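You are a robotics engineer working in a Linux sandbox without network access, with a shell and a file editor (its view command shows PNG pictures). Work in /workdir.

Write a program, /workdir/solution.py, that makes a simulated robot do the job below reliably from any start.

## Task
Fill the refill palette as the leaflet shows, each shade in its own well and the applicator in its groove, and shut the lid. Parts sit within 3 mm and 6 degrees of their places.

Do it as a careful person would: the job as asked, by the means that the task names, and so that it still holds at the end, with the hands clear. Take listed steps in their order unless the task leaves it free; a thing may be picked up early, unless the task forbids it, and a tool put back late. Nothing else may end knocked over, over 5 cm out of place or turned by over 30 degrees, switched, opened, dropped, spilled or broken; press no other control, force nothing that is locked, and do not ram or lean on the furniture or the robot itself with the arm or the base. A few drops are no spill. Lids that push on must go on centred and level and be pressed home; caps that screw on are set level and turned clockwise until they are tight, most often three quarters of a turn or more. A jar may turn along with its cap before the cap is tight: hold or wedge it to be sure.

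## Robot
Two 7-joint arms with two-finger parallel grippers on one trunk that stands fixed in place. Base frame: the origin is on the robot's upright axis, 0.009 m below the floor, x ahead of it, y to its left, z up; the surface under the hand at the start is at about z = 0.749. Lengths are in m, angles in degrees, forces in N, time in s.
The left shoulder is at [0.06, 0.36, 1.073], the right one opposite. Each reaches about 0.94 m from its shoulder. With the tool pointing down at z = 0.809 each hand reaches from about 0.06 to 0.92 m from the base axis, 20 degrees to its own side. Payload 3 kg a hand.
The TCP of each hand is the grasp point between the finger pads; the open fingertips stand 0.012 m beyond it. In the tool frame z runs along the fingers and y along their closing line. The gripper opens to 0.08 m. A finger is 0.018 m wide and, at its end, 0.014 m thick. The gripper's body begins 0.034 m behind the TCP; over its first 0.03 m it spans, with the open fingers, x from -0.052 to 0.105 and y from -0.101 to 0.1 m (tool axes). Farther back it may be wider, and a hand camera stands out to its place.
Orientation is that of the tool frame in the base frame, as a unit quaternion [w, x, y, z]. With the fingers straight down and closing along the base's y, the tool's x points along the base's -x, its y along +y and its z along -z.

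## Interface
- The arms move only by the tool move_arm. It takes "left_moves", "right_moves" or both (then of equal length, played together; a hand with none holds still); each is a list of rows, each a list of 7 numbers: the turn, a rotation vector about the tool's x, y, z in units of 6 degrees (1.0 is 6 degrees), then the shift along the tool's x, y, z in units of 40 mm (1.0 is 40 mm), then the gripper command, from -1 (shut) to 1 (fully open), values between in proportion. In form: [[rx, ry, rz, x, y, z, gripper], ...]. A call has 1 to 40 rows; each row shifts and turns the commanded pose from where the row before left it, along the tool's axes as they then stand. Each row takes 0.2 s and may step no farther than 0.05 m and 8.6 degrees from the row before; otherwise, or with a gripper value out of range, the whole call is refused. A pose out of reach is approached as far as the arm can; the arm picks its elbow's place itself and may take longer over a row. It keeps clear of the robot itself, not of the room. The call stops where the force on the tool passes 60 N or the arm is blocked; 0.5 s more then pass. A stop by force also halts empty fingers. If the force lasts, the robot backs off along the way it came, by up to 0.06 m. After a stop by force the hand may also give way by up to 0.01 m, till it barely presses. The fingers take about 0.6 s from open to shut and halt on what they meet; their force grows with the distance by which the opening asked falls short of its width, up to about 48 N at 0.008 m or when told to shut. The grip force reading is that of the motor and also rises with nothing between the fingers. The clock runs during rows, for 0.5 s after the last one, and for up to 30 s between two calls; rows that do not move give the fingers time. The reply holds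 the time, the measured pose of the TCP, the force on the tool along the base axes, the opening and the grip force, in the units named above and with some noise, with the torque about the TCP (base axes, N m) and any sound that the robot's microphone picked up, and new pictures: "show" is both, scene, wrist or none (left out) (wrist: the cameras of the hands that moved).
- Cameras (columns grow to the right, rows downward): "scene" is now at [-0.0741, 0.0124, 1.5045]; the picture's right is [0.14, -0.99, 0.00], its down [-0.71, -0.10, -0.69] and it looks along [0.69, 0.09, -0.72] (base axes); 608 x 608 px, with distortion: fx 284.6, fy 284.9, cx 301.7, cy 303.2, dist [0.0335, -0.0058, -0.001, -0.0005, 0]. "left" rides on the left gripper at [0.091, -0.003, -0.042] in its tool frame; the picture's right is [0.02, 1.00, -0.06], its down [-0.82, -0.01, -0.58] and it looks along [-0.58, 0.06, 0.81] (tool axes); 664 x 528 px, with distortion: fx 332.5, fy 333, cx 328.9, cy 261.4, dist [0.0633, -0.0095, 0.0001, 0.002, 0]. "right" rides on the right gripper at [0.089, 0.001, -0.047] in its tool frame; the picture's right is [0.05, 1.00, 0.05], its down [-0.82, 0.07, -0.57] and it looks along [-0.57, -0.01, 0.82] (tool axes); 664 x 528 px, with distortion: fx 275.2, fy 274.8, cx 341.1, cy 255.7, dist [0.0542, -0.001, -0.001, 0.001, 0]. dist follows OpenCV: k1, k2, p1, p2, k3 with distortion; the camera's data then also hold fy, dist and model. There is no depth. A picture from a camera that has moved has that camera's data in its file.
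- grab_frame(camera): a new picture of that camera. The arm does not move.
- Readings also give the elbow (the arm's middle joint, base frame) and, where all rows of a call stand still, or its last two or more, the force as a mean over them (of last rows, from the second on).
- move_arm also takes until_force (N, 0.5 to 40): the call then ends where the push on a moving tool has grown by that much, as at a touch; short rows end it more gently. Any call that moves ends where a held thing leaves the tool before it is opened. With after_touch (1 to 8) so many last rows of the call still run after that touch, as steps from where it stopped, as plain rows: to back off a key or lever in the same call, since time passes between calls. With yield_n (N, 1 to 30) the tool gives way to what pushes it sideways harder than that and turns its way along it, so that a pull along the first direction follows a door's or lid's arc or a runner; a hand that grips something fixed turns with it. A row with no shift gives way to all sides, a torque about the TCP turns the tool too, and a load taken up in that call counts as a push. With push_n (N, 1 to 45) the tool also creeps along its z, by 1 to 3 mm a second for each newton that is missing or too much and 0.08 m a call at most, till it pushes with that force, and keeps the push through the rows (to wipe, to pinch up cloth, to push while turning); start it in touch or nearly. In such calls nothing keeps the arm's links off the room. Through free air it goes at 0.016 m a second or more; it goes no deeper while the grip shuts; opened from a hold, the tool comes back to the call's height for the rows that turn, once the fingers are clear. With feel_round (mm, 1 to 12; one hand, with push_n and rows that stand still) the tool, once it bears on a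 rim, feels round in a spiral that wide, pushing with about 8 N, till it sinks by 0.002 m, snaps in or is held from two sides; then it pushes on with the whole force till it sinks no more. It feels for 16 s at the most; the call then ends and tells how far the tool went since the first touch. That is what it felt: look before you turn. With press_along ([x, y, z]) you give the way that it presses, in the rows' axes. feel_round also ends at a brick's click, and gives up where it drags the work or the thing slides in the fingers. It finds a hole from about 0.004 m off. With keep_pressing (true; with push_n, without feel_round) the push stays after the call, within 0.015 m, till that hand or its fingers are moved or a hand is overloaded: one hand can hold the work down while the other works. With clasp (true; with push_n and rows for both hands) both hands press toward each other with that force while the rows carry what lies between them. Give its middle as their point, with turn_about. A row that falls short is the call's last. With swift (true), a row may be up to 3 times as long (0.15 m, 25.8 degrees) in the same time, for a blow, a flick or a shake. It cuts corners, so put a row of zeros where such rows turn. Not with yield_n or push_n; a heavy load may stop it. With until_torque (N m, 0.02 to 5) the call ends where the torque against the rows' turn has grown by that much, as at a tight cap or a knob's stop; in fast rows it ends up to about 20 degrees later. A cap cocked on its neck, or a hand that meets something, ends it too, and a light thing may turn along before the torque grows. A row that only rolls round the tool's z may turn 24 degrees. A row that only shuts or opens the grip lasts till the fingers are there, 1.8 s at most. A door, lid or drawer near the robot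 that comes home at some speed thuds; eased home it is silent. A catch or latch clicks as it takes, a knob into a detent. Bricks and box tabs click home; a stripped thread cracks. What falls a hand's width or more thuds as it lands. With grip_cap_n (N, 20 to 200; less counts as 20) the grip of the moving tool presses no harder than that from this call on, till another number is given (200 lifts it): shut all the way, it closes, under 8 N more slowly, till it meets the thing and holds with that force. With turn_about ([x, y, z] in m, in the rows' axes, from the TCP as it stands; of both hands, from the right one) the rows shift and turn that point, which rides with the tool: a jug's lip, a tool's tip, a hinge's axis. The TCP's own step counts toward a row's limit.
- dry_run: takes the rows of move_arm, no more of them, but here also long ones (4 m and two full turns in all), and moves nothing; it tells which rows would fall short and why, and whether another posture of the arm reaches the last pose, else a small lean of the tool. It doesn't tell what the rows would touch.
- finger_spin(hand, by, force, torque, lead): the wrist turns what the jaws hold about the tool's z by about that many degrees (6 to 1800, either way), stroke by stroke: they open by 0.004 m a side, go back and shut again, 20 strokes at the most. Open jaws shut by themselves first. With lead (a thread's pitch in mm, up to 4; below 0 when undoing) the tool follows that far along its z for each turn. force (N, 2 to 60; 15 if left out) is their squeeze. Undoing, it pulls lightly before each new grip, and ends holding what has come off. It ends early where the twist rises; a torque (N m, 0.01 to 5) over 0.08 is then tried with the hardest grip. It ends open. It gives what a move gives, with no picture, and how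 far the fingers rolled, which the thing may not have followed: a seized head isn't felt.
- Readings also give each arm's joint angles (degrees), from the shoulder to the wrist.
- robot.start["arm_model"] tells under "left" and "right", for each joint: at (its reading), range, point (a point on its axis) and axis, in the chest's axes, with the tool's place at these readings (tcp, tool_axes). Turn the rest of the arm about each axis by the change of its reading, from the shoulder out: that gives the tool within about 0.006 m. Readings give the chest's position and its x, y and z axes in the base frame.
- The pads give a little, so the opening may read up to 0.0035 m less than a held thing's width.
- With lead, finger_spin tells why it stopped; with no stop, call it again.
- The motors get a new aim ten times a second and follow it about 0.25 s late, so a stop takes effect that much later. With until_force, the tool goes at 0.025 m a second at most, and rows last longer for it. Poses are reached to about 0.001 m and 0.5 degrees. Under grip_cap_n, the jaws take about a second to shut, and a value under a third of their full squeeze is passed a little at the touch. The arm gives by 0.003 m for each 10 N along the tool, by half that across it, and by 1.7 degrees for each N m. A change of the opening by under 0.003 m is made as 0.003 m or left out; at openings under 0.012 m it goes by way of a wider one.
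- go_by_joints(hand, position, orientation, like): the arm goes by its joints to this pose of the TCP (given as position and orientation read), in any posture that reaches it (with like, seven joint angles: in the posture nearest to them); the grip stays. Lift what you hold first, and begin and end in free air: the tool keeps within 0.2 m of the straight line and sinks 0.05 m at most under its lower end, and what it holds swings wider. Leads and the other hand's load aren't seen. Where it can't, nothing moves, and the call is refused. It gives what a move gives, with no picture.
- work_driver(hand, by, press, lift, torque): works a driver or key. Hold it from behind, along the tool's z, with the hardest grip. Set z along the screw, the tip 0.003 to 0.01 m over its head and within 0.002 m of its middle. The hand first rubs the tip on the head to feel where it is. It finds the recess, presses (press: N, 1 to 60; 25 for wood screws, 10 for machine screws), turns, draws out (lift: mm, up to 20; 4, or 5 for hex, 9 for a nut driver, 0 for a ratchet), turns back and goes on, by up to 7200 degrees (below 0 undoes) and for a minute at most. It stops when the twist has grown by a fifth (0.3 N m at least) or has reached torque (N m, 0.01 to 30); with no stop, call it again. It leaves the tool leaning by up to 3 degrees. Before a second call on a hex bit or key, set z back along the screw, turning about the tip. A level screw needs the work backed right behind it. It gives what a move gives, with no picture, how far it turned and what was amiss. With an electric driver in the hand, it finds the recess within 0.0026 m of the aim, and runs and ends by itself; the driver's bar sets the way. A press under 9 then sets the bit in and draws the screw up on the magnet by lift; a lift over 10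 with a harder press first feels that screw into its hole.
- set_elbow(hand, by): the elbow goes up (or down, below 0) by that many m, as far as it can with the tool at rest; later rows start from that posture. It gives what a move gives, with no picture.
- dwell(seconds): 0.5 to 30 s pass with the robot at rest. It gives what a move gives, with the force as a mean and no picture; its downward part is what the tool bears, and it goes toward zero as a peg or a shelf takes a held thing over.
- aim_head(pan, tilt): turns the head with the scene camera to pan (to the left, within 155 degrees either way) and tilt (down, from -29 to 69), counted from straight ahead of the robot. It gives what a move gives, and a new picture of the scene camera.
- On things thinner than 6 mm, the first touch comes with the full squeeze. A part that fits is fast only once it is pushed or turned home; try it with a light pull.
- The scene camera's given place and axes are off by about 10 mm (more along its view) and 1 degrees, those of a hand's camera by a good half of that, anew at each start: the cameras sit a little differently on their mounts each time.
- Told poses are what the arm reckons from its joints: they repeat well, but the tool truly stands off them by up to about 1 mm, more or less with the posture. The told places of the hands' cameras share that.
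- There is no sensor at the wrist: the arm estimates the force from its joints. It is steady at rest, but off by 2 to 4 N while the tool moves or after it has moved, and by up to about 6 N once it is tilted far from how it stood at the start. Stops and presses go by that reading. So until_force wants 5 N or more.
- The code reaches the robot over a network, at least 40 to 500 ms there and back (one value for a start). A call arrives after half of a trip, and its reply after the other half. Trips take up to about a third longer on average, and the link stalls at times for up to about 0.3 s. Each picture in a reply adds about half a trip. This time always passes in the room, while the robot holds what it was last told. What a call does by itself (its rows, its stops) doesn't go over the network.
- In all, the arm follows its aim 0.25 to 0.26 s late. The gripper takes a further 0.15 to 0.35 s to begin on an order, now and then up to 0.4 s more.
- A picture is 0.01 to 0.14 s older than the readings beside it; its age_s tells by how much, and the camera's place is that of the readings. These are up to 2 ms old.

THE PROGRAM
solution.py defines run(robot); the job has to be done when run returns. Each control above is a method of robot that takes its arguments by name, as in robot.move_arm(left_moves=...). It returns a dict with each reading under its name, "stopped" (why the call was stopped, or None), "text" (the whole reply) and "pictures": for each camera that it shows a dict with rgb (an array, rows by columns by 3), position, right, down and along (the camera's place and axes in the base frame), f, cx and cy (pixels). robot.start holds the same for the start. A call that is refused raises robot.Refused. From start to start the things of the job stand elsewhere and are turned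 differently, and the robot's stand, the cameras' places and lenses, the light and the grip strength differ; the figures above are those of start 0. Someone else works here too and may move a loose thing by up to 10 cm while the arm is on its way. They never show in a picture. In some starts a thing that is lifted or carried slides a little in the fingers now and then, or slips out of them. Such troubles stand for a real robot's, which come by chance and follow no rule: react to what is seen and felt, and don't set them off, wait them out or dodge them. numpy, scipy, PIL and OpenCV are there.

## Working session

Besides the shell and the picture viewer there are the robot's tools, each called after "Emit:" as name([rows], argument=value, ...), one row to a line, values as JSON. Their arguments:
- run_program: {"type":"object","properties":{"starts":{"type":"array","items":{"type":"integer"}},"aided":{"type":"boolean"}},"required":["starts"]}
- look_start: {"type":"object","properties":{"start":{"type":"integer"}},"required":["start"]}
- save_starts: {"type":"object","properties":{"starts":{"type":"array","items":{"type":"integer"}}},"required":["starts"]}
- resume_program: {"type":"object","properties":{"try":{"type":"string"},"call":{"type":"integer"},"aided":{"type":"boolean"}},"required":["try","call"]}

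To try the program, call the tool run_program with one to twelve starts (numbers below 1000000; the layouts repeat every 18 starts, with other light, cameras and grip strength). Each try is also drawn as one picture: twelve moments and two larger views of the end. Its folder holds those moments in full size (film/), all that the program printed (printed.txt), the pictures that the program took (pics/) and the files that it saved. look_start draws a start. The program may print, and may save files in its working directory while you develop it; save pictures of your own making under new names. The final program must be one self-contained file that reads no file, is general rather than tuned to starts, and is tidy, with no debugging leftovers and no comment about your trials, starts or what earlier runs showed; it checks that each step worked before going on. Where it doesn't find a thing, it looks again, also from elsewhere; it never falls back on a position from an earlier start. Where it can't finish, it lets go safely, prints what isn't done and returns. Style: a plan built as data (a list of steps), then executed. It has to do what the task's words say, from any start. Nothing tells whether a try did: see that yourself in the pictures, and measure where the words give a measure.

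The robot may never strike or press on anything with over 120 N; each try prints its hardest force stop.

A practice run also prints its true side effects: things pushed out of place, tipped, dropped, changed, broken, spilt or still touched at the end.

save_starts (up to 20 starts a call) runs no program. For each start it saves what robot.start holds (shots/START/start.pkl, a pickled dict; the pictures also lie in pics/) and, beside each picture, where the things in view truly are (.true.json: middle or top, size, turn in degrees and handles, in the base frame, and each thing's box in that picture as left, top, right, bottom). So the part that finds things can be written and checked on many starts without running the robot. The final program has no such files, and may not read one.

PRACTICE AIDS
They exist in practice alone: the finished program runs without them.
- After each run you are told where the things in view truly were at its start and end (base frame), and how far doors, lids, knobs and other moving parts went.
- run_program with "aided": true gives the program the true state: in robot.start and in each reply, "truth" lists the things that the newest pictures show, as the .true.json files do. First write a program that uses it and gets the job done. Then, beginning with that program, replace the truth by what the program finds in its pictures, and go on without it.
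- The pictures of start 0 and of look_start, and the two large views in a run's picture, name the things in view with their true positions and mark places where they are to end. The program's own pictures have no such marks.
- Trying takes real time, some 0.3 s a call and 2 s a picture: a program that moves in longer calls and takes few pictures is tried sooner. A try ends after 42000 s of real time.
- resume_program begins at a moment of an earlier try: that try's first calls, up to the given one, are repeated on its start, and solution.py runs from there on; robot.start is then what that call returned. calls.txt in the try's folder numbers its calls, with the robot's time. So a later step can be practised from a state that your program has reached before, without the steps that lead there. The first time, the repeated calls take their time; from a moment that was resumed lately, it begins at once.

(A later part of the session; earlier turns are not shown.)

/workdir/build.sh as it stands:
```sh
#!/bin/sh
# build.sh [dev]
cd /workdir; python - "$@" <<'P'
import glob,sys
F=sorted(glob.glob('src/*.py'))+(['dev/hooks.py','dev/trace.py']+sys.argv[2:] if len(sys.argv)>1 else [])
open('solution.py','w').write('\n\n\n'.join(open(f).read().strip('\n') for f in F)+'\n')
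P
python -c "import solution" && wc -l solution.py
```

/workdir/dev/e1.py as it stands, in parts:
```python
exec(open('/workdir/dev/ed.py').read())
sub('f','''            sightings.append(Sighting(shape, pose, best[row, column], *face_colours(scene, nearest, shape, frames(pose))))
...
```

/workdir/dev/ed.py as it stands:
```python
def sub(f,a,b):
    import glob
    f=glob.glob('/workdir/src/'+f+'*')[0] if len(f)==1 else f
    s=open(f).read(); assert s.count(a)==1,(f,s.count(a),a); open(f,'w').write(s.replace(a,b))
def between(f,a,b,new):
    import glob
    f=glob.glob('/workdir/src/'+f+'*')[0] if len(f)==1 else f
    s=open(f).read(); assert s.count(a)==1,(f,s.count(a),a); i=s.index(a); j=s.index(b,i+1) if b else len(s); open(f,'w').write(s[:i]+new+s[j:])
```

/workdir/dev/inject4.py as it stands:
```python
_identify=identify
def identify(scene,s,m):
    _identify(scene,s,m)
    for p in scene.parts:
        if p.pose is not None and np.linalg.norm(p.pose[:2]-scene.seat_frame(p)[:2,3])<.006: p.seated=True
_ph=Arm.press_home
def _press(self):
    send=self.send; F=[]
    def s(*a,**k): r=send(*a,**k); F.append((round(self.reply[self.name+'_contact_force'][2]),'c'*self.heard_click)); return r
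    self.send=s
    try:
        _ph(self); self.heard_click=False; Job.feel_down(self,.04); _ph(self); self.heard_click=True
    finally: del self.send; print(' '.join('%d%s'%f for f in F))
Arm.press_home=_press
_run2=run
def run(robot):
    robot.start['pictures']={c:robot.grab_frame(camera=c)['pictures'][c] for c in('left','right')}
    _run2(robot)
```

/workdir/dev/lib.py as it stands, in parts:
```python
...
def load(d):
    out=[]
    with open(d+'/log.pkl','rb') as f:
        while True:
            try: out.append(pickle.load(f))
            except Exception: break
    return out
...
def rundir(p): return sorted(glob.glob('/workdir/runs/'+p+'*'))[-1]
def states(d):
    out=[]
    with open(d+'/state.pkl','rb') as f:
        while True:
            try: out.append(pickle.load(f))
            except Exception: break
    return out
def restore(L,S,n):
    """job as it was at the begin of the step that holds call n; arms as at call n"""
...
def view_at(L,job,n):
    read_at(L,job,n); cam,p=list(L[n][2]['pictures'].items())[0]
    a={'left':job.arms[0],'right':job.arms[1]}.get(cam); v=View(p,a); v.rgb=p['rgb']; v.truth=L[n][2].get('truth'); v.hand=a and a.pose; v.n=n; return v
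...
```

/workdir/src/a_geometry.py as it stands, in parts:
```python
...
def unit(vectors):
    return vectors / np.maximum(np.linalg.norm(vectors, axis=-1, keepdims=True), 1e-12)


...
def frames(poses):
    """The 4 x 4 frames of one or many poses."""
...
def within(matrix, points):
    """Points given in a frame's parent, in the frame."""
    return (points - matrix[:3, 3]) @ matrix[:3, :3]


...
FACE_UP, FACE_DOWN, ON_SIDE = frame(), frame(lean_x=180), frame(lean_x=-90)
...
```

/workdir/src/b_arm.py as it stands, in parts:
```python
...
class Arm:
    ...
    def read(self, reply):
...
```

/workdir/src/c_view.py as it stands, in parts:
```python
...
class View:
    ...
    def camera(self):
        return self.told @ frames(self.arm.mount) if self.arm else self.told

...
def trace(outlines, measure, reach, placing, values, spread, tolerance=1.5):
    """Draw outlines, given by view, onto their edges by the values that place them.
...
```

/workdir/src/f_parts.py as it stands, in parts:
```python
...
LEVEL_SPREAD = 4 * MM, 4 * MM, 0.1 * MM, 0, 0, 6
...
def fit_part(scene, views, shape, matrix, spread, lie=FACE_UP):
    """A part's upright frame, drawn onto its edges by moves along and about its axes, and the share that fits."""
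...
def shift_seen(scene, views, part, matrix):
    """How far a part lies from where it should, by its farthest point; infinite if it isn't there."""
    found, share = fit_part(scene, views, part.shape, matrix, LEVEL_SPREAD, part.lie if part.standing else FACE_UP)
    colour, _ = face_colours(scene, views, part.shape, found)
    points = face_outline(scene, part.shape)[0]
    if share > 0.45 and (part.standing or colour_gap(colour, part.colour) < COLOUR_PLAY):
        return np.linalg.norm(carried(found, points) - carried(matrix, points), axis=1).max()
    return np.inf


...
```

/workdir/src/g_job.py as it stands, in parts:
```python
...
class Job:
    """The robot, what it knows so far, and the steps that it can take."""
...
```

View /workdir/dev/a.png

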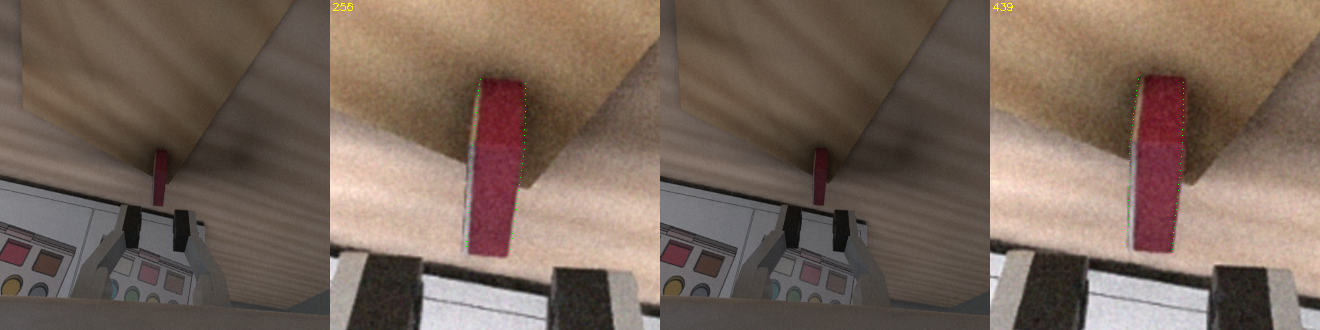

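```bash
cd /workdir; sed -n 1,52p src/f_parts.py; grep -n "def rim_points" -A16 src/a_geometry.py; grep -n "def across" -A12 src/c_view.py; sed -n '/^def trace/,/^def [a-z_]*(.*:$/p' src/c_view.py | head -60
```

```text
# ---------------------------------------------------------------- finding the parts

HANDLE_HALF_LENGTH = 34 * MM
TIP_DISTANCE = 41 * MM
BOARD = 6 * MM
RIM = 0.7 * MM
LEAST_SHINE = 0.1
COLOUR_PLAY = 0.7
LEVEL_SPREAD = 4 * MM, 4 * MM, 0.1 * MM, 0, 0, 6
STANDING_SPREAD = 3 * MM, 3 * MM, 1.5 * MM, 0, 0, 6
FREE_SPREAD = 4 * MM, 4 * MM, 3 * MM, 8, 8, 6


def real_colour(drawn):
    """A part's colour against the palette, from its paler colour against the leaflet's paper."""
    return 1.6 * drawn - 0.2 * drawn.mean(-1, keepdims=True) + 0.13


def face_outline(scene, shape):
    """The outline of a pan's shade, or of the top of the applicator's handle, in the part's frame."""
    half = np.minimum(shape.half, HANDLE_HALF_LENGTH) * scene.scale
    points, outward = rim_points(half - RIM, 2 * MM, shape is ROUND)
    return points + [0, 0, half[2] - 0.3 * MM], outward


def outline_in(view, scene, shape, matrix):
    """What shows of a part as an edge: a lying pan's rim, both ends of a standing one, or the handle's contour."""
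    points, outward = face_outline(scene, shape)
    eye = within(matrix, view.camera[:3, 3])
    if shape is STICK:
        return handle_contour(scene, matrix, eye)
    if matrix[2, 2] > 0.5:
        return points, outward
    points, outward = np.vstack([points, points * [1, 1, -1]]), np.vstack([outward, outward])
    shown = (((eye - points) * outward).sum(1) > 0) | (eye[2] / points[:, 2] > 1)
    return points[shown], outward[shown]


def handle_contour(scene, matrix, eye):
    """The contour of the black handle from an eye in its frame; in the groove, the shadow there adds to it."""
    top, outward = face_outline(scene, STICK)
    ends = outward[:, :1] != 0
    low = top * np.where(ends, [1, 0.5, 0.4], [1, 1, -1])
    placed = carried(matrix, low)
    sunk = np.maximum(scene.palette[2] - placed[:, 2:], 0) * scene.over_base(placed)[:, None]
    low += sunk * ([0, 0, 1] + outward / 3)
    top_slope, low_slope = [((edge - eye) * outward).sum(1) / (eye - edge)[:, 2] for edge in (top, low)]
    contour = np.where((low_slope > top_slope)[:, None], low, top)
    weights = np.where(ends[:, 0], 3, 1)
    return np.repeat(contour, weights, 0), np.repeat(outward, weights, 0)


85:    def across(self, matrix, outline):
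86-        """The pixels of an outline in the given frame, and its outward directions in the picture."""
87-        points, outward = outline
88-        pixels, beside, ahead = [self.project(carried(matrix, points + step * MM))
89-                                 for step in (0, outward, np.cross(outward, [0, 0, 1]))]
90-        normals = unit(ahead - pixels)[:, ::-1] * [1, -1]
91-        return pixels, normals * np.sign(((beside - pixels) * normals).sum(-1, keepdims=True))
92-
93-    def profiles(self, pixels, normals, steps):
94-        """The colours at these steps across an outline."""
95-        line = pixels[:, None] + steps[:, None] * normals[:, None]
96-        return np.mean([sampled(self.colour, line + normals[:, None, ::-1] * [side, -side]) for side in (-1, 0, 1)], 0)
97-
def trace(outlines, measure, reach, placing, values, spread, tolerance=1.5):
    """Draw outlines, given by view, onto their edges by the values that place them.

    Gives the values, the share of the outlines in view that fits, and the edges.
    """
    def misses(trial):
        matrix = placing(trial)
        return np.concatenate([edges.misses(matrix) for edges in found])

    for narrowing in 1, 0.7, 0.45, 0.45:
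        found = [view.find_edges(placing(values), outline, reach * narrowing, measure)
                 for view, outline in outlines.items()]
        values = adjusted(misses, values, np.array(spread))
    in_view = max(sum(edges.in_view for edges in found), *[len(points) / 3 for points, _ in outlines.values()])
    return values, (np.abs(misses(values)) < tolerance).sum() / in_view, found


def best_fit(fits):
```

```bash
cd /workdir; python - <<'E'
exec(open('dev/ed.py').read())
sub('f','''    found, share = fit_part(scene, views, part.shape, matrix, LEVEL_SPREAD, part.lie if part.standing else FACE_UP)
''','''    edge_on = part.standing and all(abs(unit(within(matrix, view.camera[:3, 3]))[1]) < 0.3 for view in views)
    spread = np.multiply(LEVEL_SPREAD, [not edge_on, 1, 1, 1, 1, 1])
    found, share = fit_part(scene, views, part.shape, matrix, spread, part.lie if part.standing else FACE_UP)
''')
E
cat > /tmp/q.py <<'E'
exec(open('/workdir/dev/lib.py').read())
d=rundir('045_start171'); L=[]
with open(d+'/log.pkl','rb') as f:
    for i in range(830): L.append(pickle.load(f))
S=states(d)
for n in [int(l[1:].split()[0]) for l in open(d+'/trace.txt') if 'shift' in l][:4]:
    job=restore(L,S,n); v=view_at(L,job,n); p=job.scene.parts[9]; print(n,shift_seen(job.scene,[v],p,frames(p.pose)))
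E
python /tmp/q.py; ./build.sh dev dev/inject4.py; rm runs/045_start171/log.pkl; df -h . | tail -1
```

```text
256 0.0004993967617469866
439 0.0006277510156104947
624 0.0006450369298582183
810 0.0016838744494656645
2093 solution.py
/dev/vda        252G   19G   63G  24% /
```

Emit:
resume_program(try="040_start171", call=518, aided=true)

```text
start 171: the program ran to its end; ended at 1668 s after 370 calls; force stops 0; side effects: none; picture: runs/046_start171/film.png
truly, at the start (base frame, m): refill palette middle [0.585, 0.05, 0.751], turned -72.0 degrees; eyeshadow refill middle [0.634, -0.123, 0.757], turned -168.0 degrees; eyeshadow refill middle [0.722, -0.128, 0.757], turned 44.0 degrees; eyeshadow refill middle [0.786, -0.193, 0.757], turned 154.0 degrees; eyeshadow refill middle [0.566, -0.164, 0.757], turned -66.0 degrees; eyeshadow refill middle [0.619, 0.208, 0.757], turned 117.0 degrees; eyeshadow refill middle [0.507, 0.285, 0.757], turned 100.0 degrees; eyeshadow refill middle [0.515, 0.203, 0.757], turned -66.0 degrees; eyeshadow refill middle [0.726, 0.262, 0.757], turned 79.0 degrees; bronzer refill middle [0.575, 0.276, 0.757], turned -97.0 degrees; blush refill middle [0.726, 0.296, 0.757], turned -161.0 degrees; highlighter refill middle [0.767, -0.05, 0.751], turned 74.0 degrees; applicator middle [0.749, -0.182, 0.756], turned -154.0 degrees; shade board middle [0.614, 0.251, 0.748], turned -97.0 degrees; shade board middle [0.686, -0.154, 0.748], turned -84.0 degrees; refill palette lid middle [0.703, 0.088, 0.793], turned to 140.0 degrees (shut 0.0, open 140.0)
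truly, at the end (base frame, m): refill palette middle [0.633, 0.069, 0.751], turned -76.0 degrees; eyeshadow refill middle [0.655, 0.144, 0.756], turned 168.0 degrees; eyeshadow refill middle [0.664, 0.106, 0.756], turned 30.0 degrees; eyeshadow refill middle [0.674, 0.067, 0.756], turned 170.0 degrees; eyeshadow refill middle [0.683, 0.029, 0.756], turned -68.0 degrees; eyeshadow refill middle [0.616, 0.135, 0.756], turned 124.0 degrees; eyeshadow refill middle [0.626, 0.096, 0.756], turned 112.0 degrees; eyeshadow refill middle [0.635, 0.058, 0.756], turned -55.0 degrees; eyeshadow refill middle [0.645, 0.019, 0.756], turned 80.0 degrees; bronzer refill middle [0.579, 0.119, 0.756], turned -76.0 degrees; blush refill middle [0.592, 0.068, 0.756], turned -76.0 degrees; highlighter refill middle [0.604, 0.016, 0.756], turned 104.0 degrees; applicator middle [0.749, -0.182, 0.756], turned -154.0 degrees
truly, parts that move: refill palette lid turns from 0 (shut) to 140 (open) degrees: 140 at the start, 139.7 to 140 on the way, 139.9 at the end
find parts: not found: oblong refill 2
find parts: not found: oblong refill 2
find parts: the fingers did not close on the tab
seat oblong refill 2: there is no room to take it
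seat oblong refill 2: oblong refill 2 does not lie flat in its seat
seat oblong refill 2: stopped in row 2 (left hand): the held thing left the tool
seat oblong refill 2: the fingers did not close on it
set aside oblong refill 2: the fingers did not close on it
seat oblong refill 2: there is no room to take it
seat oblong refill 2: there is no room to take it
seat oblong refill 2: there is no room to take it
seat oblong refill 2: stopped in row 1 (left hand): the held thing left the tool
Not done: the lid is not shut; not seated: oblong refill 2, applicator.
```

```bash
cd /workdir; awk '$2>100 || $1>100' runs/046_start171/trace.txt | cut -c1-150 | sed 's/  */ /g' | grep -v FAILED | head -70
```

```text
 0 STEP find things cpu 0
 11 STEP calibrate hand left cpu 10
 18 calib 0.96 3 [-1.3 -0.4 -5.5 -1.3] 0.95
 18 lid 141.00 1.00
 22 calib 0.93 5 [ -0.8 -0.8 -19.4 -0.5] 0.94
 22 lid 141.00 1.00
 26 touch calibrate hand left [ 0.5 0.2 52.7]
 28 calib 0.93 5 [-0.8 -0.8 5.5 -0.5] 0.94
 28 STEP calibrate hand right cpu 12
 37 calib 0.95 3 [ 0.5 0.2 5.5 -0.3] 0.96
 37 lid 141.50 1.50
 41 calib 0.91 5 [ 0.5 -0.1 5.5 -0.6] 0.95
 41 lid 141.00 1.00
 41 STEP make room for lid cpu 14
 41 STEP read leaflet cpu 14
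 47 leaflet 0.81
 53 leaflet 0.90
 53 leaflet 0.89
 53 leaflet 0.89
 53 STEP find parts cpu 18
 72 STEP let go cpu 28
 73 STEP find parts cpu 28
 119 STEP let go cpu 42
 120 STEP find parts cpu 42
! 127 track True 0.92 [ 0.1 -0.5 5.5 -0.6]
! 127 lid 143.50 3.50
 133 STEP let go cpu 42
 135 STEP find parts cpu 42
 179 STEP make room for lid cpu 59
 179 STEP seat oblong refill 2 cpu 59
! 188 measure [ 727.2 292.2 14.3 0. 0. -160.5] 0.92 side -0.06 0.68 [ 0.2 0.2 1.3 0.5 -90. ]
 188 STEP let go cpu 63
 189 STEP make room for lid cpu 71
 189 STEP set aside oblong refill 2 cpu 71
! 195 measure [ 727.4 291.1 14.5 0. 0. -160.9] 0.85 side -0.10 0.74 [ 0.4 -0.9 1.6 0.1 -90. ]
 199 shift oblong refill 2 1.02 0.73 0.50
 203 took left 16.15 [-3.3 9.4 19.1] -0.21
 209 STEP set aside oblong refill 2 cpu 77
! 215 measure [ 426.8 162. 10.2 0. 0. -179.7] 0.91 side -0.03 -0.03 0.10 [ -1.2 0. 3.3 0.3 -90. ]
 219 shift oblong refill 2 1.48 0.93 0.39
 224 took left 8.89 [ 28. 0.2 -89.7] -0.33
 229 STEP seat oblong refill 2 cpu 86
! 235 measure [727.6 290.1 10.9 0. 0. 57.8] 0.92 up 0.81 [-1.4 -0.9 4. -0.2 0. ]
 238 shift oblong refill 2 0.60 1.00 0.27
 243 took left 3.05 [ 8.5 -5.3 -122.2] -1.12
! 246 track True 0.55 [ 1.3 -1.8 5.5 -0.4]
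! 257 track True 0.78 [-1.8 -2. 5.5 -0.5]
! 257 inseat False 0.95 [ 0. 1.1 -3. -2.2 1.7 0. ] true [ 1.5 1.8 -5.5 -0.5 -0. ]
! 257 measure [545. 48.5 6.5 0. 0. 107.1] 0.94 up 0.83 0.82 [-0. -2.5 0.6 0.1 0. ]
 257 STEP let go cpu 93
 258 STEP make room for lid cpu 112
 258 STEP seat oblong refill 2 cpu 112
! 264 measure [543.5 50.8 10.8 0. 0. 107.5] 0.92 up 0.89 [-1.5 -0.2 4.9 0.5 0. ]
 267 shift oblong refill 2 0.86 1.00 0.19
 271 STEP let go cpu 115
 273 STEP find parts cpu 115
 277 STEP make room for lid cpu 118
 277 STEP seat oblong refill 2 cpu 118
! 286 measure [566.7 64.1 11.8 0. 0. 103.4] 0.97 up 0.94 [-0.3 0.1 5.8 0.4 0. ]
! 292 shift oblong refill 2 2.83 1.00 0.18
 295 STEP let go cpu 121
 297 STEP find parts cpu 121
 304 STEP make room for lid cpu 128
 304 STEP set aside oblong refill 2 cpu 128
! 313 measure [577.7 66.6 11.9 0. 0. 103.5] 0.95 up 0.90 [-0.3 -0.4 6. -0.5 0. ]
 316 shift oblong refill 2 0.98 1.00 0.18
 319 STEP let go cpu 135
 321 STEP find parts cpu 135
 328 STEP make room for lid cpu 139
 328 STEP seat oblong refill 2 cpu 139
```

```bash
cd /workdir; cat >> dev/inject4.py <<'E'
_fd=Job.feel_down; _first=[5.5e-3]
def _feel(*a):
    return _fd(*a)-(_first.pop() if _first else 0)
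import inspect
Job.feel_down=staticmethod(_feel) if isinstance(inspect.getattr_static(Job,'feel_down'),staticmethod) else _feel
E
grep -n "feel_down" dev/trace.py dev/hooks.py | cut -c1-220; ./build.sh dev dev/inject4.py; rm -f runs/046_start171/log.pkl
```

```text
2098 solution.py
```

Emit:
resume_program(try="040_start171", call=518, aided=true)

```text
start 171: the program ran to its end; ended at 1674 s after 428 calls; force stops 0; side effects: none; picture: runs/047_start171/film.png
truly, at the start (base frame, m): refill palette middle [0.585, 0.05, 0.751], turned -72.0 degrees; eyeshadow refill middle [0.634, -0.123, 0.757], turned -168.0 degrees; eyeshadow refill middle [0.722, -0.128, 0.757], turned 44.0 degrees; eyeshadow refill middle [0.786, -0.193, 0.757], turned 154.0 degrees; eyeshadow refill middle [0.566, -0.164, 0.757], turned -66.0 degrees; eyeshadow refill middle [0.619, 0.208, 0.757], turned 117.0 degrees; eyeshadow refill middle [0.507, 0.285, 0.757], turned 100.0 degrees; eyeshadow refill middle [0.515, 0.203, 0.757], turned -66.0 degrees; eyeshadow refill middle [0.726, 0.262, 0.757], turned 79.0 degrees; bronzer refill middle [0.575, 0.276, 0.757], turned -97.0 degrees; blush refill middle [0.726, 0.296, 0.757], turned -161.0 degrees; highlighter refill middle [0.767, -0.05, 0.751], turned 74.0 degrees; applicator middle [0.749, -0.182, 0.756], turned -154.0 degrees; shade board middle [0.614, 0.251, 0.748], turned -97.0 degrees; shade board middle [0.686, -0.154, 0.748], turned -84.0 degrees; refill palette lid middle [0.703, 0.088, 0.793], turned to 140.0 degrees (shut 0.0, open 140.0)
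truly, at the end (base frame, m): refill palette middle [0.566, 0.049, 0.751], turned -74.0 degrees; eyeshadow refill middle [0.585, 0.125, 0.756], turned 162.0 degrees; eyeshadow refill middle [0.596, 0.087, 0.756], turned 37.0 degrees; eyeshadow refill middle [0.607, 0.049, 0.756], turned 168.0 degrees; eyeshadow refill middle [0.618, 0.011, 0.756], turned -64.0 degrees; eyeshadow refill middle [0.547, 0.115, 0.756], turned 120.0 degrees; eyeshadow refill middle [0.558, 0.076, 0.756], turned 101.0 degrees; eyeshadow refill middle [0.569, 0.038, 0.756], turned -63.0 degrees; eyeshadow refill middle [0.579, 0.0, 0.756], turned 84.0 degrees; bronzer refill middle [0.511, 0.098, 0.756], turned -74.0 degrees; blush refill middle [0.526, 0.047, 0.756], turned 106.0 degrees; highlighter refill middle [0.54, -0.005, 0.756], turned 106.0 degrees; applicator middle [0.586, -0.027, 0.756], turned 106.0 degrees
truly, parts that move: refill palette lid turns from 0 (shut) to 140 (open) degrees: 140 at the start, -0 to 140 on the way, -0 at the end
find parts: not found: oblong refill 2
find parts: not found: oblong refill 2
seat oblong refill 2: there is no room to take it
3 6 8 11 14 17 16 17c 18c 0c 0 2 7 9 14 17 21 24 26 30 33 37 39 44 47 51 -2
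The palette is filled and its lid is shut.
```

```bash
cd /workdir; ./build.sh; awk 'length>120' solution.py | wc -l; grep -n "truth\|open(\|pickle\|TODO\|debug" solution.py | head; cp solution.py data/solution_048.py; python - <<'E'
import re,ast
s=open('solution.py').read(); t=ast.parse(s)
names=[n.name for n in ast.walk(t) if isinstance(n,(ast.FunctionDef,ast.ClassDef))]+re.findall(r'\b[A-Z][A-Z_]{2,}\b',s)
print([n for n in set(names) if len(re.findall(r'\b'+n+r'\b',s))<2])
E
```

```text
1966 solution.py
0
['TM_CCOEFF', 'TCP', 'INTER_LINEAR']
```

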